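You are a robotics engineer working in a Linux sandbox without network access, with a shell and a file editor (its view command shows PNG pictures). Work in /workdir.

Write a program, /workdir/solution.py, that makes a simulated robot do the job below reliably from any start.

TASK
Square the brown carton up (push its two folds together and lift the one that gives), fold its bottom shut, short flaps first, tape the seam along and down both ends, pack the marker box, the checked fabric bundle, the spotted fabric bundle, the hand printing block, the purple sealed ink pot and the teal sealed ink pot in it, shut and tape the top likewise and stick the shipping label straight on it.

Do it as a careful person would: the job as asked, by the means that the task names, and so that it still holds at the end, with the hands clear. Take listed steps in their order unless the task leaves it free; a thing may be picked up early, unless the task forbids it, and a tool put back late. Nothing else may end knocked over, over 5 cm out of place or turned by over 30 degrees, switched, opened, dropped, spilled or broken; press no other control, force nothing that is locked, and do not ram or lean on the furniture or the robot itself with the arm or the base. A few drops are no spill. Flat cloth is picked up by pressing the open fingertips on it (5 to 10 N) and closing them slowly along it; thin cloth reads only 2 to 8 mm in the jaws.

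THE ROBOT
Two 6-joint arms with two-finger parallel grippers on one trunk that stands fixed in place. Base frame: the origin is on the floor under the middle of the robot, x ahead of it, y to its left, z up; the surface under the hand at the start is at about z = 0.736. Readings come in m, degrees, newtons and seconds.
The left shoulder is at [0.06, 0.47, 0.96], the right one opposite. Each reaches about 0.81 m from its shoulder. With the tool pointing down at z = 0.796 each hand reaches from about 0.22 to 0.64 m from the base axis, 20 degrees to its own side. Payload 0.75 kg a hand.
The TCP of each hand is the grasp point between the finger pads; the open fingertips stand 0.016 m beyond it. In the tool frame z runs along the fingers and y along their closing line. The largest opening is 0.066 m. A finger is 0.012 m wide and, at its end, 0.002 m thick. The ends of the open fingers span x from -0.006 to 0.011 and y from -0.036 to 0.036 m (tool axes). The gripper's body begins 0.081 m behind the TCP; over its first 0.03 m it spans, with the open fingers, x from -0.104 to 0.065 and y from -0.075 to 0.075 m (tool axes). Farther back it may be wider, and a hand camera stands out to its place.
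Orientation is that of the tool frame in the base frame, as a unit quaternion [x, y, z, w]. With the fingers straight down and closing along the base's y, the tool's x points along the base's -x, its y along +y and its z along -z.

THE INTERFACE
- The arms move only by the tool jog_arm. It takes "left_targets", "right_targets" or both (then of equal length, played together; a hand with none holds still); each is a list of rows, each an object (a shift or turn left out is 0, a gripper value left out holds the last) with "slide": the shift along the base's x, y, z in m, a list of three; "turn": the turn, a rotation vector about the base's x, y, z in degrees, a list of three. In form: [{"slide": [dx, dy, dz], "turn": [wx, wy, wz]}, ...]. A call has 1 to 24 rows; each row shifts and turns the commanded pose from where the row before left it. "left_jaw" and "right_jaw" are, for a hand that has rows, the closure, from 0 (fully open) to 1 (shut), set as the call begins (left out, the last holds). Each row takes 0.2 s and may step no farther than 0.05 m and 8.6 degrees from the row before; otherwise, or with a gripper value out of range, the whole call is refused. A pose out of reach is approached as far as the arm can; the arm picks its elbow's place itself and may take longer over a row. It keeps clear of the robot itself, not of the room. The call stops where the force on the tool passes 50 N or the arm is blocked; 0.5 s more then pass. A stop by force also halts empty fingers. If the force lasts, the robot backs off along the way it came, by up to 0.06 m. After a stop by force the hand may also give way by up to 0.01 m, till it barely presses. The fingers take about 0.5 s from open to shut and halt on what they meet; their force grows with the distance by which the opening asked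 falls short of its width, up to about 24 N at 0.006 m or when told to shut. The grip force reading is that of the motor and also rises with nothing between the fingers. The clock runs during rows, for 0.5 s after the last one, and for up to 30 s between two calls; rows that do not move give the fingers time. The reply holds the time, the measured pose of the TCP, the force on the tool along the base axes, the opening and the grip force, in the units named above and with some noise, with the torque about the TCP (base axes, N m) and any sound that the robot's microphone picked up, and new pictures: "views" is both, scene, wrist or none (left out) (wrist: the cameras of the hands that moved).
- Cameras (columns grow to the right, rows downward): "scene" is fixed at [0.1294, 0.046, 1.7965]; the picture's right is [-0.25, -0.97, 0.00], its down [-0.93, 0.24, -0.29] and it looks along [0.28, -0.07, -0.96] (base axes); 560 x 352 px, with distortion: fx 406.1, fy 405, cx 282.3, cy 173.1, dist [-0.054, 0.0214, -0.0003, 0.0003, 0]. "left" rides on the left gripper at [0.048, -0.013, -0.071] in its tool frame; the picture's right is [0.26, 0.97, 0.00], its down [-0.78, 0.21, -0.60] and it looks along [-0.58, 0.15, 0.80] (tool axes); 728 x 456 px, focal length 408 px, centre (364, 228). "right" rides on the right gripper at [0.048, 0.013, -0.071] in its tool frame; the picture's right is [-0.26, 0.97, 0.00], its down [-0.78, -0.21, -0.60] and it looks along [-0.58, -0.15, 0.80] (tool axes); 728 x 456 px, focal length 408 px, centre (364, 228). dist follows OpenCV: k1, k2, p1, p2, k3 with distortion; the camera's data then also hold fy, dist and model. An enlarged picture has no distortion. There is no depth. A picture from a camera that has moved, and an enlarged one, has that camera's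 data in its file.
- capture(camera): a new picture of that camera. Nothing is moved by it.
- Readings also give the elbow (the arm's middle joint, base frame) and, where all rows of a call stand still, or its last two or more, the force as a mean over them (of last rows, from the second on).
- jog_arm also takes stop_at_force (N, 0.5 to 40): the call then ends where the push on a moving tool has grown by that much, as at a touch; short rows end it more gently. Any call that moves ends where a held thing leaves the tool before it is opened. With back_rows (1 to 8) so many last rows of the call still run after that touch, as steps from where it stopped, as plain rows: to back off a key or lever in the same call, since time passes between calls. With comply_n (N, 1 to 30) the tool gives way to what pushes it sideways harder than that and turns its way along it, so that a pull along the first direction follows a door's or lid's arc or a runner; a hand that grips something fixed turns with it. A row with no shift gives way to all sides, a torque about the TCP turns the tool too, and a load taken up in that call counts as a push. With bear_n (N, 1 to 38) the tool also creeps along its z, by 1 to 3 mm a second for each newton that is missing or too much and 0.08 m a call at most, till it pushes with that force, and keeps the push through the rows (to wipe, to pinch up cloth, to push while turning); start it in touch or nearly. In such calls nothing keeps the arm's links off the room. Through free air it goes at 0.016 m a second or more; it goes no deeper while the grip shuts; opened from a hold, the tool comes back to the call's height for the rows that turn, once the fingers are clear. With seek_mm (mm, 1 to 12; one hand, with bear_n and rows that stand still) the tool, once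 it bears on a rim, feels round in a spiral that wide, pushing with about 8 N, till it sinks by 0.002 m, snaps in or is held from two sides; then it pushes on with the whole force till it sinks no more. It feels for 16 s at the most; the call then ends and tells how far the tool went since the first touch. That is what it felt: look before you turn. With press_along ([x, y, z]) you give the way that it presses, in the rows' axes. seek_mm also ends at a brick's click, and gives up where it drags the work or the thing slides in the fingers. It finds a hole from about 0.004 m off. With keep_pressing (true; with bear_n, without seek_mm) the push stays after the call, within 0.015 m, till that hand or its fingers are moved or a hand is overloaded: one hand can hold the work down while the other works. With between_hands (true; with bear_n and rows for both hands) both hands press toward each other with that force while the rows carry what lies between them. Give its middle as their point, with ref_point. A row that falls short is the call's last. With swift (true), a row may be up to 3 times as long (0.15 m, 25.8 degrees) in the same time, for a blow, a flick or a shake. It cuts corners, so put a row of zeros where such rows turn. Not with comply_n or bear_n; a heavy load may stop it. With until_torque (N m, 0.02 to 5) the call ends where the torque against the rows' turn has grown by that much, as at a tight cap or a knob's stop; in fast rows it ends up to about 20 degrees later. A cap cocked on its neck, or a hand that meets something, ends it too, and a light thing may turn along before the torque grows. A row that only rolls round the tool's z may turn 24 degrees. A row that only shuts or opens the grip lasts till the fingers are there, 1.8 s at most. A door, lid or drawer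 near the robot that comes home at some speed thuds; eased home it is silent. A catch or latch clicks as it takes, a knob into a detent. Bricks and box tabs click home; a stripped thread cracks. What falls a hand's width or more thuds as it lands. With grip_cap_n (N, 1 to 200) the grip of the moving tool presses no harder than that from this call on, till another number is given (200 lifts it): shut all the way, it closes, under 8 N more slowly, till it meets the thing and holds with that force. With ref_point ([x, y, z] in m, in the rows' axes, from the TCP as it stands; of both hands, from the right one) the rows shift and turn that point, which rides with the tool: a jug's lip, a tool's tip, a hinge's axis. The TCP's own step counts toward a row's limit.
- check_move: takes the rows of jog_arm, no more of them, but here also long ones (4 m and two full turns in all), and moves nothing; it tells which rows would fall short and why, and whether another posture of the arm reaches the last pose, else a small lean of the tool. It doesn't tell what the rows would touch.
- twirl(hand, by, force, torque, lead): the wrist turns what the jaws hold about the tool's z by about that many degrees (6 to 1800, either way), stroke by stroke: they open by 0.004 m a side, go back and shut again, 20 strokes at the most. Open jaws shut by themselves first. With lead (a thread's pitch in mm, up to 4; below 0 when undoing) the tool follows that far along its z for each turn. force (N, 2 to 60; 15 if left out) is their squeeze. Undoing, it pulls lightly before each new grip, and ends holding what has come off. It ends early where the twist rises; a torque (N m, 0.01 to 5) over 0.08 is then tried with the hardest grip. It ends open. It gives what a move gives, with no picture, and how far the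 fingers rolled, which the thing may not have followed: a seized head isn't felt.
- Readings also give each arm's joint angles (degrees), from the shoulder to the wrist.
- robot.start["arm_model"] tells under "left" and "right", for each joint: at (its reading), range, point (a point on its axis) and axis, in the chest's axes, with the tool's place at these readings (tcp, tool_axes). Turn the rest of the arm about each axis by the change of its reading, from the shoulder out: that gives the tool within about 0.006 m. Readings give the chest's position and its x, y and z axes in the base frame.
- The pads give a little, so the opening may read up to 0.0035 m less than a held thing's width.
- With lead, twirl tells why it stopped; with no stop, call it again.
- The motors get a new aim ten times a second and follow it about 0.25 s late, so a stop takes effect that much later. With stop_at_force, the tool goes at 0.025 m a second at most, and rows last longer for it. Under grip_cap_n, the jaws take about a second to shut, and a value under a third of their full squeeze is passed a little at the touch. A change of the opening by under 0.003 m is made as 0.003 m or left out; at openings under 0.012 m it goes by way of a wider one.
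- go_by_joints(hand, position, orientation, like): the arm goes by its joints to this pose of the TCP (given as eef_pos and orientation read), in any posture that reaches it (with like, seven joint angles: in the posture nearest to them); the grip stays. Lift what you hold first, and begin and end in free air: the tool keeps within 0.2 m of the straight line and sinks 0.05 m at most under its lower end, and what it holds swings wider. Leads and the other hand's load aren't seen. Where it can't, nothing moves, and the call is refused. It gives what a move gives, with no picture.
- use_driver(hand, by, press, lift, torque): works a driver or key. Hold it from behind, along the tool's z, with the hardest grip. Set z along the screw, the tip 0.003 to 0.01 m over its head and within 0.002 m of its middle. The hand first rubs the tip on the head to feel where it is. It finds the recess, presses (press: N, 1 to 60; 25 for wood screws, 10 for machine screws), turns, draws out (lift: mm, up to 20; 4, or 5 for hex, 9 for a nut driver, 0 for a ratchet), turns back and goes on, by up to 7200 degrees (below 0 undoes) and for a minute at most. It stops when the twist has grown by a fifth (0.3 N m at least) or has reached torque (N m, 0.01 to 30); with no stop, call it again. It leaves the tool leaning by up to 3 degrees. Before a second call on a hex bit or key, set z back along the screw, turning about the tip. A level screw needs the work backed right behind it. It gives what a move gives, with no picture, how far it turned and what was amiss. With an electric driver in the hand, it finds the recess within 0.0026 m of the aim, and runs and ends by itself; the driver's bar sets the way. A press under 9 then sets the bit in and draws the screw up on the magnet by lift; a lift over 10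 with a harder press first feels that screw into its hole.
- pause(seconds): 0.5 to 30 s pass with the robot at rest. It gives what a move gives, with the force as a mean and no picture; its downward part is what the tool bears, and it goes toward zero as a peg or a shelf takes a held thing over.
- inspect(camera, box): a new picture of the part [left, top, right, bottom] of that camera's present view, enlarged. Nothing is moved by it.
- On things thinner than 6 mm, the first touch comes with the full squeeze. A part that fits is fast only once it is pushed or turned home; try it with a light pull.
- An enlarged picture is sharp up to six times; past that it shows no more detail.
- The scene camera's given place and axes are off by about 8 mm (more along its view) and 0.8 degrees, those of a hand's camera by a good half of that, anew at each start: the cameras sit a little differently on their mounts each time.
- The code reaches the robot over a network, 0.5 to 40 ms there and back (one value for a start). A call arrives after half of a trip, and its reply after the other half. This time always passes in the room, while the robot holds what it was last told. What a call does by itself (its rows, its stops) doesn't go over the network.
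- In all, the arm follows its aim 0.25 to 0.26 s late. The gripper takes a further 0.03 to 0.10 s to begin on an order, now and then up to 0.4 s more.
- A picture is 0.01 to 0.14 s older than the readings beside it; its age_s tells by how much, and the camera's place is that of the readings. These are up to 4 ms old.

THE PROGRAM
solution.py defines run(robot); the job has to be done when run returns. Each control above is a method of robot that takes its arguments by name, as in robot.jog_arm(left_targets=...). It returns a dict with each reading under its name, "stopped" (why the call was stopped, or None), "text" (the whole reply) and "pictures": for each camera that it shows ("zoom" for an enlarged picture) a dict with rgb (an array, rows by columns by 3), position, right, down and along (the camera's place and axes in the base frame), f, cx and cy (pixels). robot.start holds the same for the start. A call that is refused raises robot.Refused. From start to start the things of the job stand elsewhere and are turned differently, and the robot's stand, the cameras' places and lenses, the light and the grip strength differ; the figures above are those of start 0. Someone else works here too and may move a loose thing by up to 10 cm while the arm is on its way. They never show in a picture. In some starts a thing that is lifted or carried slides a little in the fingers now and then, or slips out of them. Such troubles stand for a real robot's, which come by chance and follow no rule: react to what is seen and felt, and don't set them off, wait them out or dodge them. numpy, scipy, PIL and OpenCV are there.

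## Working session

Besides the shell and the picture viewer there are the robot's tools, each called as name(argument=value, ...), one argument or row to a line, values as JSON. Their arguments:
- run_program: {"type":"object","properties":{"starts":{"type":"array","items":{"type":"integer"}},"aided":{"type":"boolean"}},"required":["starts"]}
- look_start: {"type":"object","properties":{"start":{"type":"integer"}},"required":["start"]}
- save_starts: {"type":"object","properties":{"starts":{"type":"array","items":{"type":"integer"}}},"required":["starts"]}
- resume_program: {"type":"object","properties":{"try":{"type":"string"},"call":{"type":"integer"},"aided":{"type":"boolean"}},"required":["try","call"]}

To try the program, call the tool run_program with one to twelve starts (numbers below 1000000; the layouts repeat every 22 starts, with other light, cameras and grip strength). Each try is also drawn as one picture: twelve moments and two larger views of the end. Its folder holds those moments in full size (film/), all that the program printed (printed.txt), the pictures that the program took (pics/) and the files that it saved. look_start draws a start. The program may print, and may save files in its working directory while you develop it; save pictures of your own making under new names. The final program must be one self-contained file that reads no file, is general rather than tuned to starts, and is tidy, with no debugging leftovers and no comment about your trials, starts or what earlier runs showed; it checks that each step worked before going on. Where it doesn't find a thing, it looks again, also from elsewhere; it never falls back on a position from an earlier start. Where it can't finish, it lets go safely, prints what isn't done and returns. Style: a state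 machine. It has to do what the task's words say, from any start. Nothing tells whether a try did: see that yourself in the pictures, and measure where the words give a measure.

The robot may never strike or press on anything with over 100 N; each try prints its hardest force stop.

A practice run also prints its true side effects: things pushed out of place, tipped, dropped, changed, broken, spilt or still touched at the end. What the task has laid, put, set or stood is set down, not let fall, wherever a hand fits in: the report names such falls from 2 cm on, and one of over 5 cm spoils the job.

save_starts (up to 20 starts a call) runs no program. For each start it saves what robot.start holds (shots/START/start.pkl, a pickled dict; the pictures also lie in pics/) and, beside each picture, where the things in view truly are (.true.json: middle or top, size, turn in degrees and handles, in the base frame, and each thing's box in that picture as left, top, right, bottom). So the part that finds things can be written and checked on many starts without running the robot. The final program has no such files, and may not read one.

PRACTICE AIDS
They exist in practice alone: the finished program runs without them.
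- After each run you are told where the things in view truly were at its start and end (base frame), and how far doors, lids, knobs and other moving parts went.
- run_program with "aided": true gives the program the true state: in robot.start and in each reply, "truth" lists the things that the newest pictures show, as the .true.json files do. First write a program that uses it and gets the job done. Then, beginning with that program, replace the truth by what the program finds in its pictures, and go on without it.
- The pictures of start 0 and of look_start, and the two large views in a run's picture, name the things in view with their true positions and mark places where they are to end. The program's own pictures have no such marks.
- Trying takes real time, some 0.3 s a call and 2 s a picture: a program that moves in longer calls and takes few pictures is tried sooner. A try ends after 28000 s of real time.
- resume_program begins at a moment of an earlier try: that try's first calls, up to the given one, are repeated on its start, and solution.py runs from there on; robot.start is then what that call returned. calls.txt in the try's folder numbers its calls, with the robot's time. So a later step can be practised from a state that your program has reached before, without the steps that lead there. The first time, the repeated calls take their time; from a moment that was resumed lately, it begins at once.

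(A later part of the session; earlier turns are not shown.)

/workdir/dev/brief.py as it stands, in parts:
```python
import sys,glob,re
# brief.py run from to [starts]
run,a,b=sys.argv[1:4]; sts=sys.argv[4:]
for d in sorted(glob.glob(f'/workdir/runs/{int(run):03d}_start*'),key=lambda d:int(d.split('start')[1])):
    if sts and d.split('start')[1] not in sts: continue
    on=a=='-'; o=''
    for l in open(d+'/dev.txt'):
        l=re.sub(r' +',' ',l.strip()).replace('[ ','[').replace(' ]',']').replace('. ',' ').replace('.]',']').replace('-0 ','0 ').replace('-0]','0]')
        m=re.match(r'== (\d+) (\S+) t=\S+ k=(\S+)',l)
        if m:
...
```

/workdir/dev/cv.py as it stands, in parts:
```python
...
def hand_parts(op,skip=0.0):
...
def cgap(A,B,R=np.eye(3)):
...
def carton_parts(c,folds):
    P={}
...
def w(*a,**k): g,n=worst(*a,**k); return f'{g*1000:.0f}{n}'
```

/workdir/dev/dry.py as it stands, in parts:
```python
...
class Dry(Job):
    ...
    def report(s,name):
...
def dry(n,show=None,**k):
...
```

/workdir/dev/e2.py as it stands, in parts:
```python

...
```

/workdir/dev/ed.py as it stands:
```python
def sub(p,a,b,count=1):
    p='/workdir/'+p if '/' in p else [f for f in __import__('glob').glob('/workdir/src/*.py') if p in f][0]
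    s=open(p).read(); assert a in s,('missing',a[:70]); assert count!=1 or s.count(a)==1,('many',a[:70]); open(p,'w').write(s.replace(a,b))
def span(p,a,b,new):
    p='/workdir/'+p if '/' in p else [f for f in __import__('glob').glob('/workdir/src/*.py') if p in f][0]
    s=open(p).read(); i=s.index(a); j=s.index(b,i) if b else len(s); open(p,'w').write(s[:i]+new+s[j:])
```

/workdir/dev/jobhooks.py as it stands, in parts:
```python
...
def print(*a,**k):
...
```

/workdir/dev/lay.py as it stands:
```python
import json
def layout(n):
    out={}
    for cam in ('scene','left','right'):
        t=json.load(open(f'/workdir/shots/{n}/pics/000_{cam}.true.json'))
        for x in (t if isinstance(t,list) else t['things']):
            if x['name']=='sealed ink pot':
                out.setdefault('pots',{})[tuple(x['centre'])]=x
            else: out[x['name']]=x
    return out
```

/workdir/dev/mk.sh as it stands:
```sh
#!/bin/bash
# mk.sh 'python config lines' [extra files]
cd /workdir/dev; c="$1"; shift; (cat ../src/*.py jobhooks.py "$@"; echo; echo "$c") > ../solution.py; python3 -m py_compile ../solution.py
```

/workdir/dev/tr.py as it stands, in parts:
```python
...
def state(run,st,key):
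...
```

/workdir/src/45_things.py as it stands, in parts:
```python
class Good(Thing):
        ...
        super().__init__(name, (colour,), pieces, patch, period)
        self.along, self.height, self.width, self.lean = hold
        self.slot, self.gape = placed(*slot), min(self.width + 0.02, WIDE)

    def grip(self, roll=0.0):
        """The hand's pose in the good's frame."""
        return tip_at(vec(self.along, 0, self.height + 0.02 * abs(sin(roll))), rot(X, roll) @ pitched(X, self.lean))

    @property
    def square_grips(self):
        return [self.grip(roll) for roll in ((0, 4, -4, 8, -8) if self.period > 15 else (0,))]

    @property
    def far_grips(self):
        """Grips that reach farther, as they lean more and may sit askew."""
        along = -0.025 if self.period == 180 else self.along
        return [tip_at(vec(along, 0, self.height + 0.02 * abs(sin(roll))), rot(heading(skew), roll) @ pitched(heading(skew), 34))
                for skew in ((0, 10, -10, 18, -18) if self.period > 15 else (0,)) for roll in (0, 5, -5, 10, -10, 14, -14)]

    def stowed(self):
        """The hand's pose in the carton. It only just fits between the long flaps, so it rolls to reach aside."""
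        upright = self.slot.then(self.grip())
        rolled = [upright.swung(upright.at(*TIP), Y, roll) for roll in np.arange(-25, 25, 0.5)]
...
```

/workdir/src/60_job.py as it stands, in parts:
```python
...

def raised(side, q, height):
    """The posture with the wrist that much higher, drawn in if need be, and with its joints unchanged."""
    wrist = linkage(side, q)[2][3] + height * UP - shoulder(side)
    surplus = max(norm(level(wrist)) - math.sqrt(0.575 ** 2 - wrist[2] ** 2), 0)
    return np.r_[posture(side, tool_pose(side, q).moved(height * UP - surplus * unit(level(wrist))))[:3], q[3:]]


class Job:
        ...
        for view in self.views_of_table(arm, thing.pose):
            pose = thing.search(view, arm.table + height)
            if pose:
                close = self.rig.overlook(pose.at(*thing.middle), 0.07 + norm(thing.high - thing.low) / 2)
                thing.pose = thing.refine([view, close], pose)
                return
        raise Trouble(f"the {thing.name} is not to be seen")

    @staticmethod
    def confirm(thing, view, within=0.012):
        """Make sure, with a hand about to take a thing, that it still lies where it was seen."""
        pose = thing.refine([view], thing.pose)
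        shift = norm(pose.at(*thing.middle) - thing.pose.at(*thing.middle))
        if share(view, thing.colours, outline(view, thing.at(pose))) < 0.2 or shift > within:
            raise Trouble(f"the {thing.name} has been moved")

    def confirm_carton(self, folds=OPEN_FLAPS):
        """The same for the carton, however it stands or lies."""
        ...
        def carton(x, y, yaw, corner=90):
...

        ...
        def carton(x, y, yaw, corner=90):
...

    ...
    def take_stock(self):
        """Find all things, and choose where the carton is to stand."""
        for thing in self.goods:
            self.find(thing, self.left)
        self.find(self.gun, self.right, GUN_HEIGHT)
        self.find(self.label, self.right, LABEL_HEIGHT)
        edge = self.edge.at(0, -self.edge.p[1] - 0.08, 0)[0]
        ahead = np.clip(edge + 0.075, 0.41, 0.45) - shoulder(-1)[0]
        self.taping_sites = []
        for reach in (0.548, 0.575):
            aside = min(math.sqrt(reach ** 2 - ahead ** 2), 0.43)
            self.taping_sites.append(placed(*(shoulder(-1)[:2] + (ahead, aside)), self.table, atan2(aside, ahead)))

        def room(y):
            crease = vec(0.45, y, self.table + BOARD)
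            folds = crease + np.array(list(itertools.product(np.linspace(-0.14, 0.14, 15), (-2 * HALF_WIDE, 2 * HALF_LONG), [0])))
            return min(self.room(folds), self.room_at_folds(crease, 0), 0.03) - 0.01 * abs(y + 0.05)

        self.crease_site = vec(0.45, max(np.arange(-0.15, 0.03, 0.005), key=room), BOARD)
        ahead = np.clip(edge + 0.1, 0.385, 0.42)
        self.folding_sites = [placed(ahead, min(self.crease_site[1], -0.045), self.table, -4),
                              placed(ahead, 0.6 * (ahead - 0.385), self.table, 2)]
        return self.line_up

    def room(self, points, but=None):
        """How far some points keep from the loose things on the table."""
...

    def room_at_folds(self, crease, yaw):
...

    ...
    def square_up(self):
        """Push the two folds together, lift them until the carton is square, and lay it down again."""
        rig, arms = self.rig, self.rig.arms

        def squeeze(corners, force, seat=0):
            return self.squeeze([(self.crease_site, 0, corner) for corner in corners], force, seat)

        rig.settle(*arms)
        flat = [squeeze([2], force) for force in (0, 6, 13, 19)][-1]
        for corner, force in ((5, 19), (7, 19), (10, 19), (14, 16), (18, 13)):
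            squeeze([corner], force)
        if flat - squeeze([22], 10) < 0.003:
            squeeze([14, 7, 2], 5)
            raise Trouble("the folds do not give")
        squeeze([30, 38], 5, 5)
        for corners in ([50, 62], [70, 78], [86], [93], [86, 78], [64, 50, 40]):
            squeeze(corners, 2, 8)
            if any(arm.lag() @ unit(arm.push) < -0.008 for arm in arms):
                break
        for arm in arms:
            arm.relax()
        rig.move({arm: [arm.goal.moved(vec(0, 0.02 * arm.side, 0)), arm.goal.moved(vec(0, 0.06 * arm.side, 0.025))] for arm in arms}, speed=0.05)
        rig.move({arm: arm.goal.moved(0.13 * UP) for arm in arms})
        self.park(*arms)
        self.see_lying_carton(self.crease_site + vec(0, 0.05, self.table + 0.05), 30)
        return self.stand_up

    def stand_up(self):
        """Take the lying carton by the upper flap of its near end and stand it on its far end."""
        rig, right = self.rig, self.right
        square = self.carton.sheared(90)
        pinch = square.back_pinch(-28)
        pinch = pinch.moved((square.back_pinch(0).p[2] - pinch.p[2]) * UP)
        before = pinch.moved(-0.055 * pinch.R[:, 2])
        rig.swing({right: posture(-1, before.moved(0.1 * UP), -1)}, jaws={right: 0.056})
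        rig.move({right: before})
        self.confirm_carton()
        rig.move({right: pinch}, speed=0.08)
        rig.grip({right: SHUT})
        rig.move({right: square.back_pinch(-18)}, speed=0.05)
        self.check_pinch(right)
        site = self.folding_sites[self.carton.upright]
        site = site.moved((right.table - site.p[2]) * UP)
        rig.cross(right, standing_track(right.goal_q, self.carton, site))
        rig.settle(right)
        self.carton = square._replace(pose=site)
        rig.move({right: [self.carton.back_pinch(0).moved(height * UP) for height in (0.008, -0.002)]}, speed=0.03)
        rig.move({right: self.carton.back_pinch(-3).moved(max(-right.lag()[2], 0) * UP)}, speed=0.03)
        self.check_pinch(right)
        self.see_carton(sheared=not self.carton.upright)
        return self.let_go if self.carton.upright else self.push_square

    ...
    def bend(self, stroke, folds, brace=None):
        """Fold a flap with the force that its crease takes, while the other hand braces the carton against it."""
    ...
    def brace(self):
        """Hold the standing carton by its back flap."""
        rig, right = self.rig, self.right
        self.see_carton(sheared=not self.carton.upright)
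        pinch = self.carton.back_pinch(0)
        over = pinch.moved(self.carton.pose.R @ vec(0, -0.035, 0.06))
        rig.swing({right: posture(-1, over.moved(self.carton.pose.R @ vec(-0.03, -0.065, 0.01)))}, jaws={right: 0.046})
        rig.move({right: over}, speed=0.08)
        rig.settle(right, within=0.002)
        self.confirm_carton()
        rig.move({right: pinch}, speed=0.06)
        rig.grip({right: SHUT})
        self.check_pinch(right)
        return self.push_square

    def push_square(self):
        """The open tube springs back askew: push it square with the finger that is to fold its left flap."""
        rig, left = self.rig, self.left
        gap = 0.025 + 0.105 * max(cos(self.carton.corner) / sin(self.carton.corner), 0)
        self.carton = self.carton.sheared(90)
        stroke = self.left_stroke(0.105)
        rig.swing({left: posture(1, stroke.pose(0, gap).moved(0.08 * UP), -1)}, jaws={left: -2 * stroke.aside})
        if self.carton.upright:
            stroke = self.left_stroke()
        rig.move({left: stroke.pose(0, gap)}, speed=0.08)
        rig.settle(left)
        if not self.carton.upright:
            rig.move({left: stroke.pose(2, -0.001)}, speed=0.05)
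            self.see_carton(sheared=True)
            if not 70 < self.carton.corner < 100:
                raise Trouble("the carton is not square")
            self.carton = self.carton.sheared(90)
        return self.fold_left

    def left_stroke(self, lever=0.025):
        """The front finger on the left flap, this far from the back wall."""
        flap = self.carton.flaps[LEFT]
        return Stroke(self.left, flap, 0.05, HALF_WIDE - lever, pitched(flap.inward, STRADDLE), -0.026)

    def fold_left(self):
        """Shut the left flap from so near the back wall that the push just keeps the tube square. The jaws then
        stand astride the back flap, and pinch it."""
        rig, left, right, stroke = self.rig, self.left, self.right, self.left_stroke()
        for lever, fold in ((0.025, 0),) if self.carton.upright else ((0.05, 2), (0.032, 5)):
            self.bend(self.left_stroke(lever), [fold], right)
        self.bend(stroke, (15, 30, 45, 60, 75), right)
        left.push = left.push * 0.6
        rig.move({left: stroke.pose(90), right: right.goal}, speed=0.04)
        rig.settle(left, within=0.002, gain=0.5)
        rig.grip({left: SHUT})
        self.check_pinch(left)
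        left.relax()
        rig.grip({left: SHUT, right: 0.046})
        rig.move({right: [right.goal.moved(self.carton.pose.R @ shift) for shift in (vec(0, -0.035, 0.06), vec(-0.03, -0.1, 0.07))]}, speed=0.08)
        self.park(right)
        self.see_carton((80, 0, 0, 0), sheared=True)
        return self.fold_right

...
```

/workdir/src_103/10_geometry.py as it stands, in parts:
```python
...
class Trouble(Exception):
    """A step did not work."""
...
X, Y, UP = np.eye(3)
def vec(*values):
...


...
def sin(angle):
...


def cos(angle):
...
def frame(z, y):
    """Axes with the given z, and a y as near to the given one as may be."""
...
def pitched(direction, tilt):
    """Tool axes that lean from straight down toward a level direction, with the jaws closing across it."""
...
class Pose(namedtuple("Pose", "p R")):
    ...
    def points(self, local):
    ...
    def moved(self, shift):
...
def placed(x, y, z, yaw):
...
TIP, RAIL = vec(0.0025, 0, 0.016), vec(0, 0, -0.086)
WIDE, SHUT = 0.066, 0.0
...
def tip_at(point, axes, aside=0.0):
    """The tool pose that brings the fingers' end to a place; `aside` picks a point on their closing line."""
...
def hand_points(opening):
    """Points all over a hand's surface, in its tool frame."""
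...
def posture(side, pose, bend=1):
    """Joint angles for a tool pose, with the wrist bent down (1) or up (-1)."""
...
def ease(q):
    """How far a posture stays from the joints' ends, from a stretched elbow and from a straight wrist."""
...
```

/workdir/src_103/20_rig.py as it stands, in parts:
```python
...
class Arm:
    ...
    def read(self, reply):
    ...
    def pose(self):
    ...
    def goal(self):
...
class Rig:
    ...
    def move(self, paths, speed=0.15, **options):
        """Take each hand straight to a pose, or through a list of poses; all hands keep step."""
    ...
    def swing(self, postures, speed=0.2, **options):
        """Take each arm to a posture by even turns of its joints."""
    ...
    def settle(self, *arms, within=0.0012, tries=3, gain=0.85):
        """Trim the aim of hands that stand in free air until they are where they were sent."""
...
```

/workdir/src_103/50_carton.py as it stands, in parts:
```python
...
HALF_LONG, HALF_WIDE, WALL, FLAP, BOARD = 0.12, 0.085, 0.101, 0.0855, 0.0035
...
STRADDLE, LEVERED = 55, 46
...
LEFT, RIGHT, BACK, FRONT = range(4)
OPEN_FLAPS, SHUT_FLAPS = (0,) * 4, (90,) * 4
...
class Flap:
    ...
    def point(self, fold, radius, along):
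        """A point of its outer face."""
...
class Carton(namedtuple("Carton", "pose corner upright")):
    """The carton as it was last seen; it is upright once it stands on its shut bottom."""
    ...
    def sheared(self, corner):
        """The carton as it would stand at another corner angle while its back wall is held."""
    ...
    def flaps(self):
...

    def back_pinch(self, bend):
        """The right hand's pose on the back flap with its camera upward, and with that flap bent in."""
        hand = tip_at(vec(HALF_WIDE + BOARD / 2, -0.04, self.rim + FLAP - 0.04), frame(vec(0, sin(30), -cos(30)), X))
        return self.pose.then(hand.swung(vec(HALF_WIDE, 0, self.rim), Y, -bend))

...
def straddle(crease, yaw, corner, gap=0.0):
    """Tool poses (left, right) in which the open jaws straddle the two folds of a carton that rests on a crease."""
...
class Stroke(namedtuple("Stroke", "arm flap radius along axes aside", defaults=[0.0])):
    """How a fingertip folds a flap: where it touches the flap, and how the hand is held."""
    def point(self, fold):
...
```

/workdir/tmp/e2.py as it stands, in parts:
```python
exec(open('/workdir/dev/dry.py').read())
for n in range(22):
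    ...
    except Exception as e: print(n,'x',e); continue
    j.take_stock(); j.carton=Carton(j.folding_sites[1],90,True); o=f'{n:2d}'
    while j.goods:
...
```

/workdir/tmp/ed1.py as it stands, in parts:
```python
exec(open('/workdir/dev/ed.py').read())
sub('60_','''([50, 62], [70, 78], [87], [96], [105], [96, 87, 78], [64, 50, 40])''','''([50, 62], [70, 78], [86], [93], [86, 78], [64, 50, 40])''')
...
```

```bash
cd /workdir && cat > tmp/e6.py <<'E'
exec(open('/workdir/dev/cv.py').read())
def hh(A,B,oa=0.003,ob=0.003):
    return min((cgap(A.points(a),B.points(b)),k+'/'+l) for k,a in hand_parts(oa).items() for l,b in hand_parts(ob).items())
for y in (-0.045,-0.13):
 c=Carton(placed(0.385,y,0.736,-4),90,False); R=c.back_pinch(-3)
 for along,pitch,depth in ((0.01,45,0.025),(0.01,55,0.022),(0.0,55,0.022),(0.02,50,0.022)):
    def fp(cc):
        f=cc.flaps[FRONT]; return tip_at(f.point(0,FLAP-depth,along)+BOARD/2*f.inward,cc.pose.R@pitched(-Y,pitch))
    o=f'{y} {along} {pitch}:'
    for k in (35,42,90,120,128,135):
        cc=c.sheared(k); P=fp(cc); g,n=hh(P,R); e=[ease(posture(1,P,b)) for b in (1,-1)]
        o+=f" |{k} hh{g*1000:.0f} {w(P,0.03 if k<50 else 0.003,carton_parts(cc,OPEN_FLAPS),0,('fF',))} e{e[0]:.0f},{e[1]:.0f}"
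    print(o)
    if pitch==55 and along: print([posture(1,fp(c.sheared(k)),-1).round() for k in (35,90,135)])
E
python3 tmp/e6.py
```

```text
-0.045 0.01 45: |35 hh201 -8camF e43,36 |42 hh195 -8camF e41,36 |90 hh120 -8camF e31,29 |120 hh46 -8camF e23,21 |128 hh26 -8camF e13,13 |135 hh11 -8camF e2,2
-0.045 0.01 55: |35 hh205 -17camL e43,42 |42 hh202 -18camL e41,41 |90 hh130 -17camF e26,26 |120 hh59 -17camF e27,27 |128 hh39 -17camF e25,25 |135 hh23 -17camF e16,16
[array([  30.,   11.,  105., -116.,  -55.,   80.]), array([  52.,   15.,   99., -117.,  -38.,   95.]), array([  57.,   40.,   58., -134.,  -44.,  120.])]
-0.045 0.0 55: |35 hh196 -23camF e42,42 |42 hh194 -23camF e40,40 |90 hh123 -23camF e25,25 |120 hh49 -23camF e27,27 |128 hh29 -23camF e22,22 |135 hh13 -23camF e12,12
-0.045 0.02 50: |35 hh213 -5camF e44,41 |42 hh210 -5camL e41,41 |90 hh133 -5camL e28,28 |120 hh63 -10camL e30,30 |128 hh43 -10camL e23,23 |135 hh27 -10camL e14,14
-0.13 0.01 45: |35 hh201 -8camF e40,32 |42 hh195 -8camF e38,32 |90 hh120 -8camF e27,20 |120 hh46 -8camF e-30,-30 |128 hh26 -8camF e-30,-30 |135 hh11 -8camF e-30,-30
-0.13 0.01 55: |35 hh205 -17camL e37,37 |42 hh202 -18camL e35,35 |90 hh130 -17camF e25,25 |120 hh59 -17camF e1,1 |128 hh39 -17camF e-30,-30 |135 hh23 -17camF e-30,-30
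[array([  40.,   19.,   93., -118.,  -49.,   90.]), array([  58.,   28.,   79., -127.,  -37.,  111.]), array([  61.,   65.,   12., -148.,  -58.,  142.])]
-0.13 0.0 55: |35 hh196 -23camF e36,36 |42 hh194 -23camF e34,34 |90 hh123 -23camF e25,25 |120 hh49 -23camF e-6,-6 |128 hh29 -23camF e-30,-30 |135 hh13 -23camF e-30,-30
-0.13 0.02 50: |35 hh213 -5camF e39,39 |42 hh210 -5camL e36,36 |90 hh133 -5camL e28,28 |120 hh63 -10camL e-3,-3 |128 hh43 -10camL e-30,-30 |135 hh27 -10camL e-30,-30
```

```bash
cd /workdir && cat > tmp/ed2.py <<'E'
exec(open('/workdir/dev/ed.py').read())
sub('60_','''[86], [93], [86, 78]''','''[87], [96], [87, 78]''')
sub('60_','vec(0.45, y, self.table + BOARD)','vec(0.475, y, self.table + BOARD)')
span('60_','        self.crease_site = vec(0.45, max','        return self.line_up','''        self.crease_site = vec(0.475, max(np.arange(-0.15, 0.03, 0.005), key=room), BOARD)
        ahead = np.clip(edge + 0.1, 0.385, 0.42)
        self.standing_sites = [placed(ahead, min(self.crease_site[1] - 0.01, FOLDING_Y), self.table, -4),
                               placed(ahead, 0.6 * (ahead - 0.385), self.table, 2)]
''')
sub('60_','folding_sites','standing_sites',3)
sub('60_','def raised(side, q, height):','FOLDING_Y = -0.045\n\n\ndef raised(side, q, height):')
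sub('60_','self.let_go if self.carton.upright else self.push_square','self.let_go if self.carton.upright else self.crease_walls')
sub('60_','''    @staticmethod
    def check_pinch(arm):''','''    def crease_walls(self):
        """The open tube springs back askew: shear it well past square by its long flaps, so that it stays open."""
        rig, left, right = self.rig, self.left, self.right
        start, back = self.carton, right.goal
        rig.swing({left: posture(1, start.front_pinch.moved(0.07 * UP), -1)}, jaws={left: 0.03})
        rig.settle(left)
        rig.move({left: start.front_pinch}, speed=0.06)
        rig.grip({left: SHUT})
        self.check_pinch(left)
        shift = (FOLDING_Y - start.sheared(90).pose.p[1]) * Y
        for corners, shares, force in (((58, 74, 90), (0.3, 0.65, 1), 1.4), ((105, 120, 134), (1, 1, 1), 2.6), ((115, 95, 75), (1, 1, 1), 0)):
            for arm in rig.arms:
                arm.push_point, arm.push = TIP, -arm.side * force * start.pose.R[:, 1]
            rig.move({left: [start.sheared(corner).front_pinch.moved(done * shift) for corner, done in zip(corners, shares)],
                      right: [back.moved(done * shift) for done in shares]}, speed=0.06)
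        rig.grip({left: 0.03})
        rig.move({left: [left.goal.moved(vec(0, aside, 0.06)) for aside in (0.01, 0.16)]}, speed=0.1)
        self.carton = start._replace(pose=start.pose.moved(shift))
        self.see_carton(sheared=True)
        if self.carton.corner < 52:
            raise Trouble("the carton does not stay open")
        return self.fold_left

    @staticmethod
    def check_pinch(arm):''')
span('60_','        return self.push_square','        left.push = left.push * 0.6','''        return self.fold_left

    def fold_left(self):
        """Shut the left flap with the front finger, from so near the back wall that the push just squares the tube.
        The jaws then stand astride the back flap, and pinch it."""
        rig, left, right = self.rig, self.left, self.right
        self.carton = self.carton.sheared(90)
        flap = self.carton.flaps[LEFT]
        stroke = Stroke(left, flap, 0.05, HALF_WIDE - 0.024, pitched(flap.inward, STRADDLE), -0.025)
        rig.swing({left: posture(1, stroke.pose(0, 0.04).moved(0.08 * UP), -1)}, jaws={left: -2 * stroke.aside})
        rig.move({left: stroke.pose(0, 0.04)}, speed=0.08)
        rig.settle(left)
        rig.move({left: stroke.pose(0)}, speed=0.05)
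        self.bend(stroke, (5, 15, 30, 45, 60, 75), right)
''')
sub('50_','''    def back_pinch(self, bend):''','''    @property
    def front_pinch(self):
        """The left hand's pose on the front flap, with its camera upward."""
        flap = self.flaps[FRONT]
        return tip_at(flap.point(0, FLAP - 0.023, 0.012), self.pose.R @ frame(vec(0, -sin(55), -cos(55)), -X))

    def back_pinch(self, bend):''')
E
python3 tmp/ed2.py; sed -i 's/folding_sites/standing_sites/' tmp/e2.py; cat > tmp/e7.py <<'E'
exec(open('/workdir/dev/cv.py').read());exec(open('/workdir/dev/dry.py').read())
def hh(A,B,oa=0.003,ob=0.003):
    return min((cgap(A.points(a),B.points(b)),k+'/'+l) for k,a in hand_parts(oa).items() for l,b in hand_parts(ob).items())
c=Carton(placed(0.385,-0.045,0.736,-4),90,False); R=c.back_pinch(-3); o=''
for k in (35,42,90,120,128,135):
    cc=c.sheared(k); P=cc.front_pinch; g,n=hh(P,R)
    o+=f" |{k} hh{g*1000:.0f} {w(P,0.03 if k<50 else 0.003,carton_parts(cc,OPEN_FLAPS),0,('fF',))} {posture(1,P,-1).round()}"
print(o)
class D2(Dry):
    def see_carton(s,*a,**k):
        if sys._getframe(1).f_code.co_name=='crease_walls': s.carton=s.carton.sheared(72)
for n in range(20):
    j=D2(n); state=j.take_stock
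    while state and state!=j.fold_right:
        name=state.__name__
        try: state=state()
        except Trouble as e: print(n,name,'TROUBLE',e); state=None
        r=j.report(name)
        if n in(13,17): print(n,r)
    cr=j.crease_site+j.table*UP; print(n,j.crease_site[1].round(3),round(1000*j.room_at_folds(cr,0)),end='; ')
E
python3 tmp/e7.py
```

```text
 |35 hh207 -9f-L [  29.   10.  107. -115.  -55. -101.] |42 hh205 -6f-L [  32.    9.  109. -114.  -53. -100.] |90 hh136 12railF [  52.   15.  101. -115.  -37.  -87.] |120 hh65 7blockL [  57.   29.   78. -126.  -38.  -71.] |128 hh44 3blockL [  57.   34.   69. -130.  -40.  -66.] |135 hh29 -0blockL [  57.   39.   61. -133.  -42.  -62.]
0 -0.06 6; 1 -0.045 12; 2 -0.06 11; 3 -0.015 25; 4 -0.045 23; 5 -0.07 4; 6 -0.085 2; 7 -0.08 4; 8 0.005 7; 9 -0.035 4; 10 -0.09 7; 11 -0.135 10; 12 -0.045 4; 13 take_stock     t=0
13 line_up        t=11 | L q2 90 q4 40 rng 29 jump 4 | R q2 72 q4 50 rng 23 jump 5
13 square_up      t=36 | L q2 90 q4 44 rng 26 jump 4 | R q2 79 q4 49 rng 25 jump 4
13 stand_up       t=60 | R q2 48 q4 12 rng 31 jump 8 wrist [ 0.19 -0.2   0.93]
13 crease_walls   t=87 | L q2 52 q4 12 rng 27 jump 5 | R q2 57 q4 74 rng 35 jump 0
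13 fold_left      t=111 | L q2 61 q4 -60 rng 27 jump 7 | R q2 53 q4 74 rng 26 jump 8
13 -0.005 26; 14 -0.035 16; 15 -0.11 4; 16 -0.065 3; 17 take_stock     t=0
17 line_up        t=13 | L q2 68 q4 41 rng 19 jump 4 | R q2 96 q4 38 rng 29 jump 3
17 square_up      t=39 | L q2 67 q4 46 rng 18 jump 4 | R q2 90 q4 44 rng 26 jump 4
17 stand_up       t=62 | R q2 78 q4 12 rng 23 jump 8 wrist [ 0.19 -0.32  0.92]
17 crease_walls   t=90 | L q2 63 q4 12 rng 30 jump 5 | R q2 70 q4 67 rng 41 jump 2
17 fold_left      t=113 | L q2 74 q4 -55 rng 32 jump 7 | R q2 67 q4 67 rng 26 jump 8
17 -0.125 7; 18 -0.11 5; 19 -0.035 4; 
```

```bash
cd /workdir && cat > tmp/e8.py <<'E'
exec(open('/workdir/dev/dry.py').read())
for n in (0,5,6,8,9,11,12,15,16,17,19):
    j=Dry(n); j.take_stock(); o=f'{n} gun {j.gun.pose.p[:2].round(2)} {j.gun.pose.yaw:.0f}'
    for x in (0.45,0.465,0.475,0.49):
        def rooms(y):
            crease = vec(x, y, j.table + BOARD)
            folds = crease + np.array(list(itertools.product(np.linspace(-0.14, 0.14, 15), (-2 * HALF_WIDE, 2 * HALF_LONG), [0])))
            return j.room(folds), *[j.room(p.points(hand_points(WIDE))) for p in straddle(crease,0,2,0.008)]
        y=max(np.arange(-0.15,0.03,0.005),key=lambda y:min(*rooms(y),0.03)-0.01*abs(y+0.05)); o+=f' | {y:.3f} {(np.array(rooms(y))*1000).round()}'
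    print(o)
E
python3 tmp/e8.py
```

```text
0 gun [ 0.6  -0.39] 3 | -0.065 [34.  4.  7.] | -0.060 [29.  7.  7.] | -0.060 [29.  6.  7.] | -0.060 [29.  4.  7.]
5 gun [ 0.62 -0.39] 2 | -0.075 [38.  7.  7.] | -0.070 [36.  4.  7.] | -0.070 [35.  4.  4.] | -0.065 [31.  8.  7.]
6 gun [ 0.59 -0.41] -1 | -0.085 [29.  4.  4.] | -0.085 [29.  4.  1.] | -0.085 [29.  4.  2.] | -0.080 [22.  3.  6.]
8 gun [ 0.65 -0.3 ] 10 | -0.015 [20. 16. 14.] | 0.000 [26. 10. 11.] | 0.005 [26.  7.  8.] | 0.005 [28.  5.  4.]
9 gun [ 0.65 -0.34] 1 | -0.050 [12.  7. 17.] | -0.050 [11.  8.  7.] | -0.035 [7. 4. 6.] | -0.015 [-2. 14.  9.]
11 gun [ 0.64 -0.46] -15 | -0.130 [16. 29. 15.] | -0.135 [14. 32. 14.] | -0.135 [14. 34. 10.] | -0.125 [ 4. 29.  6.]
12 gun [ 0.63 -0.37] -0 | -0.060 [25. 10.  7.] | -0.050 [35.  4.  6.] | -0.045 [36.  4.  5.] | -0.015 [ 7.  8. 23.]
15 gun [ 0.6  -0.44] 0 | -0.115 [34.  5.  7.] | -0.110 [29.  4.  7.] | -0.110 [29.  4.  7.] | -0.110 [29.  4.  7.]
16 gun [ 0.61 -0.39] 3 | -0.070 [36.  4.  7.] | -0.065 [31.  3.  5.] | -0.065 [31.  4.  3.] | -0.055 [21.  6.  9.]
17 gun [ 0.61 -0.47] -8 | -0.130 [13. 20. 11.] | -0.125 [10. 16.  9.] | -0.125 [ 8. 16.  7.] | -0.125 [ 8. 16.  7.]
19 gun [ 0.64 -0.35] 5 | -0.050 [25.  9. 10.] | -0.045 [30.  6.  6.] | -0.035 [32.  4.  7.] | -0.030 [27.  4.  7.]
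```

```bash
cd /workdir && bash dev/mk.sh "SNAPS=('crease_walls','fold_front','fold_back','tape_far_end'); STOP=None"
```

```text
(no output)
```

run_program(
  starts=[4,6,17],
  aided=true,
)

```text
start 4: the program ran to its end; ended at 195 s after 143 calls; force stops 0; side effects: kit carton back is still touched; kit carton left bottom is still touched; kit carton back bottom is still touched; picture: runs/105_start4/film.png
truly, at the start (base frame, m): brown carton middle [0.362, 0.085, 0.733], turned -79.0 degrees; marker box middle [0.574, 0.275, 0.741], turned -74.0 degrees; brown carton inside top [0.318, 0.076, 0.82], turned -79.0 degrees; checked fabric bundle middle [0.327, 0.349, 0.747], turned -76.0 degrees; spotted fabric bundle middle [0.5, 0.399, 0.747], turned -63.0 degrees; hand printing block middle [0.457, 0.276, 0.753], turned -64.0 degrees; sealed ink pot middle [0.289, 0.257, 0.752], turned -59.0 degrees; sealed ink pot middle [0.383, 0.287, 0.752], turned -81.0 degrees; shipping label middle [0.523, -0.508, 0.807], turned -67.0 degrees; brown carton back wall middle [0.396, -0.082, 0.743], turned to 178.0 degrees (shut 90.0, open 0.0); brown carton back bottom flap middle [0.304, -0.1, 0.743], turned to 0.0 degrees (shut 90.0, open 0.0); brown carton back top flap middle [0.488, -0.063, 0.743], turned to 0.0 degrees (shut 90.0, open 0.0); brown carton front bottom flap middle [0.27, 0.066, 0.733], turned to 0.0 degrees (shut 90.0, open 0.0); brown carton left wall middle [0.355, 0.119, 0.74], turned to 2.0 degrees (shut 90.0, open 0.0); brown carton left bottom flap middle [0.267, 0.101, 0.74], turned to 0.0 degrees (shut 90.0, open 0.0); brown carton front top flap middle [0.454, 0.103, 0.733], turned to 0.0 degrees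 (shut 90.0, open 0.0)
truly, at the end (base frame, m): brown carton middle [0.361, -0.182, 0.868], turned -92.0 degrees; marker box middle [0.574, 0.275, 0.741], turned -74.0 degrees; brown carton inside top [0.447, -0.185, 0.913], turned -92.0 degrees; checked fabric bundle middle [0.327, 0.349, 0.747], turned -76.0 degrees; spotted fabric bundle middle [0.5, 0.399, 0.747], turned -63.0 degrees; hand printing block middle [0.457, 0.276, 0.753], turned -64.0 degrees; sealed ink pot middle [0.289, 0.257, 0.752], turned -59.0 degrees; sealed ink pot middle [0.383, 0.287, 0.752], turned -81.0 degrees; shipping label middle [0.523, -0.508, 0.807], turned -67.0 degrees; brown carton back bottom flap middle [0.49, -0.066, 0.962], turned to -1.1 degrees (shut 90.0, open 0.0); brown carton left bottom flap middle [0.43, -0.005, 0.958], turned to 3.6 degrees (shut 90.0, open 0.0); brown carton left wall middle [0.428, -0.003, 0.868], turned to 135.0 degrees (shut 90.0, open 0.0); brown carton back wall middle [0.489, -0.066, 0.868], turned to 45.0 degrees (shut 90.0, open 0.0); brown carton front bottom flap middle [0.36, -0.182, 0.962], turned to -0.2 degrees (shut 90.0, open 0.0); brown carton right bottom flap middle [0.421, -0.246, 0.958], turned to -0.5 degrees (shut 90.0, open 0.0); brown carton left top flap middle [0.428, -0.002, 0.778], turned to -1.3 degrees (shut 90.0, open 0.0)
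truly, parts that move: brown carton back wall turns from 90 (shut) to 0 (open) degrees: 178 at the start, 45 to 178 on the way, 45 at the end; brown carton back bottom flap turns from 90 (shut) to 0 (open) degrees: 0 at the start, -10 to 2.7 on the way, -1.1 at the end; brown carton back top flap turns from 90 (shut) to 0 (open) degrees: 0 at the start, -0.8 to 1.5 on the way, 1.3 at the end; brown carton front bottom flap turns from 90 (shut) to 0 (open) degrees: 0 at the start, -0.3 to 0.3 on the way, -0.2 at the end; brown carton left wall turns from 90 (shut) to 0 (open) degrees: 2 at the start, 2 to 135 on the way, 135 at the end; brown carton left bottom flap turns from 90 (shut) to 0 (open) degrees: 0 at the start, 0 to 13.5 on the way, 3.6 at the end; brown carton front top flap turns from 90 (shut) to 0 (open) degrees: 0 at the start, 0 to 0 on the way, 0 at the end; brown carton left top flap turns from 90 (shut) to 0 (open) degrees: 0 at the start, -1.3 to 0.2 on the way, -1.3 at the end

start 6: the program ran to its end; ended at 1159 s after 787 calls; force stops 1, the hardest at 50 N; side effects: none; picture: runs/105_start6/film.png
truly, at the start (base frame, m): brown carton middle [0.458, 0.027, 0.739], turned -95.0 degrees; marker box middle [0.652, 0.235, 0.747], turned -99.0 degrees; brown carton inside top [0.413, 0.031, 0.825], turned -95.0 degrees; checked fabric bundle middle [0.404, 0.323, 0.753], turned -90.0 degrees; spotted fabric bundle middle [0.549, 0.31, 0.753], turned -90.0 degrees; hand printing block middle [0.55, 0.209, 0.758], turned -87.0 degrees; sealed ink pot middle [0.37, 0.226, 0.757], turned -75.0 degrees; sealed ink pot middle [0.46, 0.218, 0.757], turned -75.0 degrees; shipping label middle [0.404, -0.51, 0.812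], turned -95.0 degrees; brown carton back bottom flap middle [0.349, -0.134, 0.748], turned to 0.0 degrees (shut 90.0, open 0.0); brown carton front bottom flap middle [0.364, 0.035, 0.739], turned to 0.0 degrees (shut 90.0, open 0.0); brown carton back wall middle [0.443, -0.142, 0.748], turned to 178.0 degrees (shut 90.0, open 0.0); brown carton left bottom flap middle [0.371, 0.07, 0.745], turned to 0.0 degrees (shut 90.0, open 0.0); brown carton left wall middle [0.461, 0.062, 0.745], turned to 2.0 degrees (shut 90.0, open 0.0); brown carton back top flap middle [0.536, -0.151, 0.748], turned to 0.0 degrees (shut 90.0, open 0.0); brown carton front top flap middle [0.551, 0.019, 0.739], turned to 0.0 degrees (shut 90.0, open 0.0)
truly, at the end (base frame, m): brown carton middle [0.456, 0.036, 0.789], turned -38.0 degrees; shipping label middle [0.373, -0.065, 0.842], turned -127.0 degrees; label feeder middle [0.43, -0.513, 0.774], turned -95.0 degrees; red tape gun middle [0.458, -0.36, 0.766], turned -1.0 degrees
truly, parts that move: brown carton back bottom flap turns from 90 (shut) to 0 (open) degrees: 0 at the start, -10.2 to 90.3 on the way, 90 at the end; brown carton front bottom flap turns from 90 (shut) to 0 (open) degrees: 0 at the start, -2.7 to 90.3 on the way, 90 at the end; brown carton back wall turns from 90 (shut) to 0 (open) degrees: 178 at the start, 46.9 to 178 on the way, 91 at the end; brown carton left bottom flap turns from 90 (shut) to 0 (open) degrees: 0 at the start, -0.3 to 94.2 on the way, 89.7 at the end; brown carton left wall turns from 90 (shut) to 0 (open) degrees: 2 at the start, 2 to 133.1 on the way, 89 at the end; brown carton back top flap turns from 90 (shut) to 0 (open) degrees: 0 at the start, -1.2 to 90.3 on the way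, 90.2 at the end; brown carton front top flap turns from 90 (shut) to 0 (open) degrees: 0 at the start, -16.4 to 90.3 on the way, 90.1 at the end; brown carton right top flap turns from 90 (shut) to 0 (open) degrees: -0 at the start, -0 to 90 on the way, 89.9 at the end

start 17: the program ran to its end; ended at 809 s after 536 calls; force stops 4, the hardest at 61 N; side effects: kit carton is still touched; kit ink purple is still touched; kit carton left top is still touched; picture: runs/105_start17/film.png
truly, at the start (base frame, m): brown carton middle [0.421, -0.04, 0.736], turned -84.0 degrees; marker box middle [0.666, 0.229, 0.744], turned -85.0 degrees; brown carton inside top [0.377, -0.045, 0.823], turned -84.0 degrees; checked fabric bundle middle [0.398, 0.3, 0.75], turned -62.0 degrees; spotted fabric bundle middle [0.549, 0.275, 0.75], turned -67.0 degrees; hand printing block middle [0.58, 0.154, 0.756], turned -113.0 degrees; sealed ink pot middle [0.391, 0.181, 0.755], turned -66.0 degrees; sealed ink pot middle [0.472, 0.196, 0.755], turned -102.0 degrees; shipping label middle [0.41, -0.586, 0.809], turned -67.0 degrees; brown carton front bottom flap middle [0.328, -0.051, 0.736], turned to 0.0 degrees (shut 90.0, open 0.0); brown carton left bottom flap middle [0.328, -0.015, 0.743], turned to 0.0 degrees (shut 90.0, open 0.0); brown carton back bottom flap middle [0.347, -0.22, 0.746], turned to 0.0 degrees (shut 90.0, open 0.0); brown carton left wall middle [0.418, -0.005, 0.743], turned to 2.0 degrees (shut 90.0, open 0.0); brown carton back wall middle [0.44, -0.209, 0.746], turned to 178.0 degrees (shut 90.0, open 0.0); brown carton left top flap middle [0.507, 0.004, 0.743], turned to 0.0 degrees (shut 90.0, open 0.0); brown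 carton front top flap middle [0.515, -0.03, 0.736], turned to 0.0 degrees (shut 90.0, open 0.0)
truly, at the end (base frame, m): brown carton middle [0.442, 0.043, 0.786], turned -70.0 degrees; marker box middle [0.416, -0.026, 0.751], turned -71.0 degrees; brown carton inside top [0.361, 0.012, 0.742], turned -70.0 degrees; checked fabric bundle middle [0.385, 0.083, 0.757], turned 16.0 degrees; spotted fabric bundle middle [0.311, 0.066, 0.758], turned -159.0 degrees; hand printing block middle [0.355, -0.068, 0.763], turned -164.0 degrees; sealed ink pot middle [0.394, 0.179, 0.755], turned -68.0 degrees; sealed ink pot middle [0.472, 0.196, 0.755], turned -102.0 degrees; shipping label middle [0.41, -0.586, 0.809], turned -67.0 degrees; brown carton left wall middle [0.319, 0.126, 0.787], turned to 89.4 degrees (shut 90.0, open 0.0); brown carton left bottom flap middle [0.334, 0.085, 0.74], turned to 89.7 degrees (shut 90.0, open 0.0); brown carton left top flap middle [0.32, 0.124, 0.877], turned to 3.1 degrees (shut 90.0, open 0.0); brown carton front bottom flap middle [0.402, 0.028, 0.736], turned to 90.0 degrees (shut 90.0, open 0.0); brown carton front top flap middle [0.443, 0.043, 0.88], turned to -0.7 degrees (shut 90.0, open 0.0); brown carton back bottom flap middle [0.321, -0.005, 0.736], turned to 90.0 degrees (shut 90.0, open 0.0); brown carton back wall middle [0.28, -0.019, 0.787], turned to 90.7 degrees (shut 90.0, open 0.0)
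truly, parts that move: brown carton front bottom flap turns from 90 (shut) to 0 (open) degrees: 0 at the start, -5.2 to 90.3 on the way, 90 at the end; brown carton left bottom flap turns from 90 (shut) to 0 (open) degrees: 0 at the start, 0 to 97.7 on the way, 89.7 at the end; brown carton back bottom flap turns from 90 (shut) to 0 (open) degrees: 0 at the start, -11.1 to 90.3 on the way, 90 at the end; brown carton left wall turns from 90 (shut) to 0 (open) degrees: 2 at the start, 2 to 131.4 on the way, 89.4 at the end; brown carton back wall turns from 90 (shut) to 0 (open) degrees: 178 at the start, 48.6 to 178 on the way, 90.7 at the end; brown carton left top flap turns from 90 (shut) to 0 (open) degrees: 0 at the start, -7.4 to 4.4 on the way, 3.1 at the end; brown carton front top flap turns from 90 (shut) to 0 (open) degrees: 0 at the start, -15.9 to 1.8 on the way, -0.7 at the end; brown carton back top flap turns from 90 (shut) to 0 (open) degrees: 0 at the start, -0.6 to 1.8 on the way, 1.1 at the end
```

```bash
cd /workdir && python3 dev/brief.py 105 square_up end
```

```text
## start4  |75 square_up [0.598 0.006] 1 th 25/None err [-3 0 -1] 0.4 t0 |97 stand_up cc [-0.2 -0.2 -0.2] [0.421 0.005] -3 th 39/38 err [-1 -2 -3] -0.4 t91 |112 crease_walls [0.389 -0.023] -3 th 75/76 err [-2 -2 -2] 0.1 t90 |127 fold_left k1.10 fold_left: the left hand does not hold the flap lb4 end 143
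## start6  |74 square_up [0.602 -0.035] 1 th 26/None err [-7 2 -4] 0.2 t0 |96 stand_up cc [-0.1 -0.2 -0.1] [0.423 -0.035] -5 th 38/38 err [-2 2 -4] -0.5 t91 |110 crease_walls [0.389 -0.023] -5 th 76/75 err [-4 1 -3] -0.7 t90 bb-3 bb-3 |125 fold_left k1.10 [0.386 -0.043] -3 th 88/88 err [-4 2 -4] -0.3 t90 lb81 |144 fold_right k0.99 |155 carry_over k1.16 [0.383 -0.037] -6 th 90/88 err [-4 1 -3] -0.8 t90 lb89 bb42 rb88 [0.41 -0.046] 49 th 90/88 err [-4 2 -4] -0.8 t90 lb89 bb44 rb88 |165 fold_front k1.16 bb44 |174 fold_back k0.85 [0.415 -0.047] 52 th 90/88 err [-3 1 -3] -0.2 t90 bb22 [0.414 -0.046] 52 th 90/88 err [-3 1 -3] -0.0 t90 |191 take_gun tape g scene [4 -2] 1 hand [2 -3] 0 sh 0.69 |205 tape_near_end slip [-2.6771 -0.0052 -0.0011] gun err [-3 5 -1] 83 rips 2 snaps 0 calls 7 [-1 -134 -9] |219 tape_seam rips 7 snaps 0 calls 17 [-2 19 14] rips 5 snaps 0 calls 13 [2 115 14] |261 tape_far_end rips 3 snaps 0 calls 7 [-2 136 -40] |273 put_gun_back |287 check_tape [0.407 -0.037] 53 th 90/None err [-3 1 -3] -0.4 t90 contrast [0.4 0.36 0.33 0.29 0.25 0.2 0.15 0.12 0.12 0.11 0.16 0.19] |288 turn_straight cc [0.5 -0.9 0.3] [0.382 -0.052] 14 th 90/None err [-4 -1 -3] 0.2 t90 |304 lay_over cc [0.4 0.5 -0.3] [0.479 -0.049] 1 th 90/None err [-7 3 -3] 0.2 t180 |325 stand_up1 cc [-0.5 0 -0.2] [0.387 -0.003] 3 th 90/88 err [-3 4 -6] 0.6 t91 ft-4 |340 let_go |343 take_good [0.387 -0.006] 3 th 90/None err [-2 2 -1] 0.9 t90 |346 draw_good_near marker scene [-1 -7] -2 hand [-11 -8] 3 sh 0.62 |361 take_good1 [0.388 -0.006] 3 th 90/None err [-2 3 -1] 0.9 t90 marker scene [7 4] -1 hand [10 2] 1 sh 0.61 |374 stow_good cc [-0.3 0.8 -0.4] in: mark [43 -58 20] 0 |391 take_good2 [0.389 -0.008] 3 th 90/None err [-2 2 -1] 0.7 t90 checke scene [64 60] 1 hand [56 -150] -22 sh 0.00 take_good: the checked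 fabric bundle has been moved |400 leave_good |405 take_good3 [0.389 -0.008] 3 th 90/None err [-2 2 -1] 0.7 t90 checke scene [7 -2] 2 hand [10 -2] 1 sh 0.59 416 STOPPED stopped in row 1 (left hand): the force on the tool passed its limit at 50 N (the readings are from take_good: stopped in row 1 (left hand): the force on the tool passed its limit at 50 N (the readings are from after the stop); the commanded pose is now the measured one |416 leave_good1 |421 take_good4 [0.389 -0.008] 3 th 90/None err [-2 2 -1] 0.7 t90 checke scene [8 -2] 2 hand [10 -2] 1 sh 0.58 |435 stow_good1 cc [-0.2 0.2 0] in: mark [44 -55 20] 0 chec [41 58 26] 0 |451 take_good5 [0.389 -0.008] 3 th 90/None err [-2 2 -1] 1.1 t90 spotte scene [6 -2] 1 hand [10 -3] 0 sh 0.53 |462 stow_good2 cc [-0.6 0.7 -0.4] in: mark [45 -56 20] 0 chec [46 57 26] 0 spot [-27 59 26] 0 |479 take_good6 [0.391 -0.009] 3 th 90/None err [-2 3 -1] 1.6 t90 hand p scene [7 -3] 0 hand [7 -8] 1 sh 0.97 |492 stow_good3 cc [-0.4 1.4 0] in: mark [43 -55 20] 0 chec [43 58 26] 0 spot [-30 60 26] 0 hand [-31 -77 32] 0 |507 take_good7 [0.391 -0.009] 3 th 90/None err [-2 3 -1] 1.7 t90 purple scene [6 -2] -18 hand [6 -1] -15 sh 0.95 |520 stow_good4 cc [-0.2 0.2 0] in: mark [43 -55 20] 0 chec [43 57 26] 0 spot [-30 60 26] 0 hand [-31 -76 32] 0 seal [-35 -17 27] 0 |536 take_good8 [0.391 -0.009] 3 th 90/None err [-2 3 -1] 1.5 t90 teal i scene [6 -3] -11 hand [8 -3] -17 sh 0.97 |549 stow_good5 cc [-0.3 0.3 0.2] in: mark [43 -55 20] 0 chec [43 57 26] 0 spot [-30 60 26] 0 hand [-31 -77 31] 0 seal [-35 -17 27] 0 seal [37 -48 50] 0 |566 brace [0.392 -0.009] 2 th 90/None err [-2 3 -1] 1.4 t90 cc [0.3 -0.5 -0.5] |573 fold_left1 k0.77 [0.392 -0.011] 3 th 93/88 err [-4 6 -1] -0.3 t90 lt84 |592 fold_right1 k0.66 |603 carry_over1 k0.93 [0.387 -0.009] 2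 th 90/89 err [-5 2 -1] 0.6 t90 lt89 ft44 rt86 [0.407 -0.038] 50 th 90/89 err [-5 1 -1] 0.0 t90 lt88 ft44 rt85 |613 fold_front1 k0.93 ft44 |622 fold_back1 k0.96 [0.409 -0.038] 52 th 90/89 err [-6 1 -1] -0.3 t90 [0.409 -0.038] 52 th 90/89 err [-6 2 -1] 0.2 t90 |639 take_gun1 tape g scene [4 -2] 0 hand [4 -5] -2 sh 0.66 |651 tape_near_end1 slip [-1.7822 -0.004 0.0001] gun err [-3 6 -3] 83 rips 3 snaps 0 calls 6 [-1 -133 -14] |664 tape_seam1 rips 7 snaps 0 calls 17 [-4 10 12] rips 5 snaps 0 calls 13 [1 114 12] |705 tape_far_end1 rips 2 snaps 0 calls 6 [-4 134 -43] |716 put_gun_back1 |729 check_tape1 [0.405 -0.031] 53 th 90/None err [-6 2 -1] 0.3 t90 contrast [0.37 0.33 0.3 0.26 0.22 0.17 0.12 0.11 0.1 0.13 0.18 0.21] |730 take_label [0.405 -0.031] 53 th 90/None err [-5 1 -1] 0.3 t90 shippi scene [3 -1] 0 hand [3 -1] 0 sh 0.99 lh [0.9 -0.4 -0.2] |747 lay_label cc [-0.1 -0.1 0.1] lh [0.9 2.4 0] |759 press_label |783 check_label [0.398 -0.032] 53 th 90/None err [-6 1 -1] 0.8 t90 786 done [0 3 2] 0 0 [1 2] op 0.01 e [0 0 1] end 787
## start17  |73 square_up [0.6 -0.075] 2 th 28/None err [1 -2 -2] -0.1 t0 |95 stand_up cc [-0.1 0.1 0.1] [0.426 -0.075] -5 th 37/37 err [3 -5 -3] 0.1 t90 bb-3 |112 crease_walls [0.388 -0.024] -5 th 77/77 err [3 -2 -4] -0.9 t90 |125 fold_left k1.10 [0.383 -0.042] -4 th 88/87 err [3 -2 -3] -0.7 t90 lb80 |145 fold_right k1.60 |156 carry_over k1.01 [0.382 -0.037] -4 th 90/91 err [0 -1 -3] 1.0 t90 lb89 bb44 rb86 [0.411 -0.049] 50 th 90/91 err [-1 -1 -3] 0.6 t90 lb88 bb43 |166 fold_front k1.01 bb42 |175 fold_back k0.78 [0.416 -0.047] 52 th 90/90 err [0 -2 -3] -0.2 t90 bb21 [0.415 -0.047] 52 th 90/89 err [1 -1 -3] -0.3 t90 |192 take_gun tape g scene [0 1] 0 hand [1 0] 0 sh 0.65 |204 tape_near_end slip [-1.1125 -0.0008 -0.001] gun err [-2 -2 -4] 84 rips 2 snaps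 0 calls 7 [-2 -127 -10] |218 tape_seam rips 7 snaps 0 calls 16 [-1 13 15] rips 5 snaps 0 calls 12 [2 114 14] |258 tape_far_end rips 3 snaps 0 calls 7 [0 139 -41] |270 put_gun_back |285 check_tape [0.415 -0.047] 52 th 90/None err [1 -2 -3] -0.2 t90 contrast [0.65 0.64 0.59 0.57 0.52 0.5 0.47 0.4 0.34 0.29 0.24 0.19] |286 turn_straight cc [-0.1 0 0] [0.382 -0.052] 12 th 90/89 err [1 -1 -3] -0.5 t90 |301 lay_over cc [0.6 -0.3 -0.3] [0.477 -0.052] -1 th 90/None err [-2 -2 -3] 0.1 t180 |322 stand_up1 cc [0 -0.1 -0.4] [0.39 -0.001] 1 th 90/89 err [3 -1 -4] 0.1 t91 ft-3 |339 let_go |342 take_good [0.391 -0.004] 1 th 90/None err [3 -3 0] 0.1 t90 |345 draw_good_near marker scene [-3 -2] 0 hand [-3 -1] 1 sh 0.66 |363 take_good1 [0.39 -0.005] 1 th 90/None err [3 -2 0] 0.4 t90 marker scene [-3 2] 0 hand [1 2] 1 sh 0.68 |377 stow_good cc [0.3 -0.9 0] in: mark [33 -53 19] 0 |394 take_good2 [0.391 -0.004] 1 th 90/None err [3 -3 0] 0.2 t90 checke scene [-1 4] 0 hand [0 3] -1 sh 0.62 |407 stow_good1 cc [-0.5 -0.5 0.2] in: mark [33 -53 19] 0 chec [35 62 25] 0 |423 take_good3 [0.391 -0.004] 1 th 90/None err [3 -3 0] 0.2 t90 spotte scene [-3 3] 0 hand [0 4] 0 sh 0.54 |436 stow_good2 cc [-0.1 -0.3 0.3] in: mark [33 -53 19] 0 chec [35 62 25] 0 spot [-39 68 25] 0 |451 take_good4 [0.391 -0.004] 1 th 90/None err [3 -3 0] 0.2 t90 hand p scene [-3 2] 0 hand [0 3] 2 sh 0.85 |462 stow_good3 cc [0.2 -0.3 0.1] in: mark [33 -53 19] 0 chec [35 62 25] 0 spot [-39 68 25] 0 hand [-39 -72 31] 0 |476 take_good5 [0.391 -0.004] 1 th 90/None err [3 -3 0] 0.2 t90 482 STOPPED stopped in row 1 (left hand): the force on the tool passed its limit at 61 N (the readings are from take_good: stopped in row 1 (left hand): the force on the tool passed its limit at 61 N (the readings are from after the stop); the commanded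 pose is now the measured one |482 leave_good |487 take_good6 [0.391 0.011] 10 th 90/None err [3 -3 0] -0.4 t90 492 STOPPED stopped in row 6 (left hand): the force on the tool passed its limit at 59 N (the readings are from take_good: stopped in row 6 (left hand): the force on the tool passed its limit at 59 N (the readings are from after the stop); the commanded pose is now the measured one |492 leave_good1 |497 take_good7 [0.391 0.011] 10 th 90/None err [3 -2 0] -0.1 t90 purple scene [-1 2] -20 hand [-3 1] -17 sh 0.95 508 STOPPED stopped in row 1 (left hand): the force on the tool passed its limit at 50 N (the readings are from take_good: stopped in row 1 (left hand): the force on the tool passed its limit at 50 N (the readings are from after the stop); the commanded pose is now the measured one |508 leave_good2 |513 take_good8 [0.37 0.009] 17 th 90/None err [1 -2 0] -0.3 t90 |516 draw_good_near1 518 STOPPED stopped in row 8 (left hand): the force on the tool passed its limit at 55 N (the readings are from draw_good_near: stopped in row 8 (left hand): the force on the tool passed its limit at 55 N (the readings are from after the stop); the commanded pose is now the measure |518 leave_good3 |523 take_good9 [0.371 0.008] 17 th 90/None err [2 -3 0] -0.3 t90 purple scene [-1 3] -17 hand [-2 2] -17 sh 0.96 take_good: the purple ink pot is not in the hand lt3 end 536
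```

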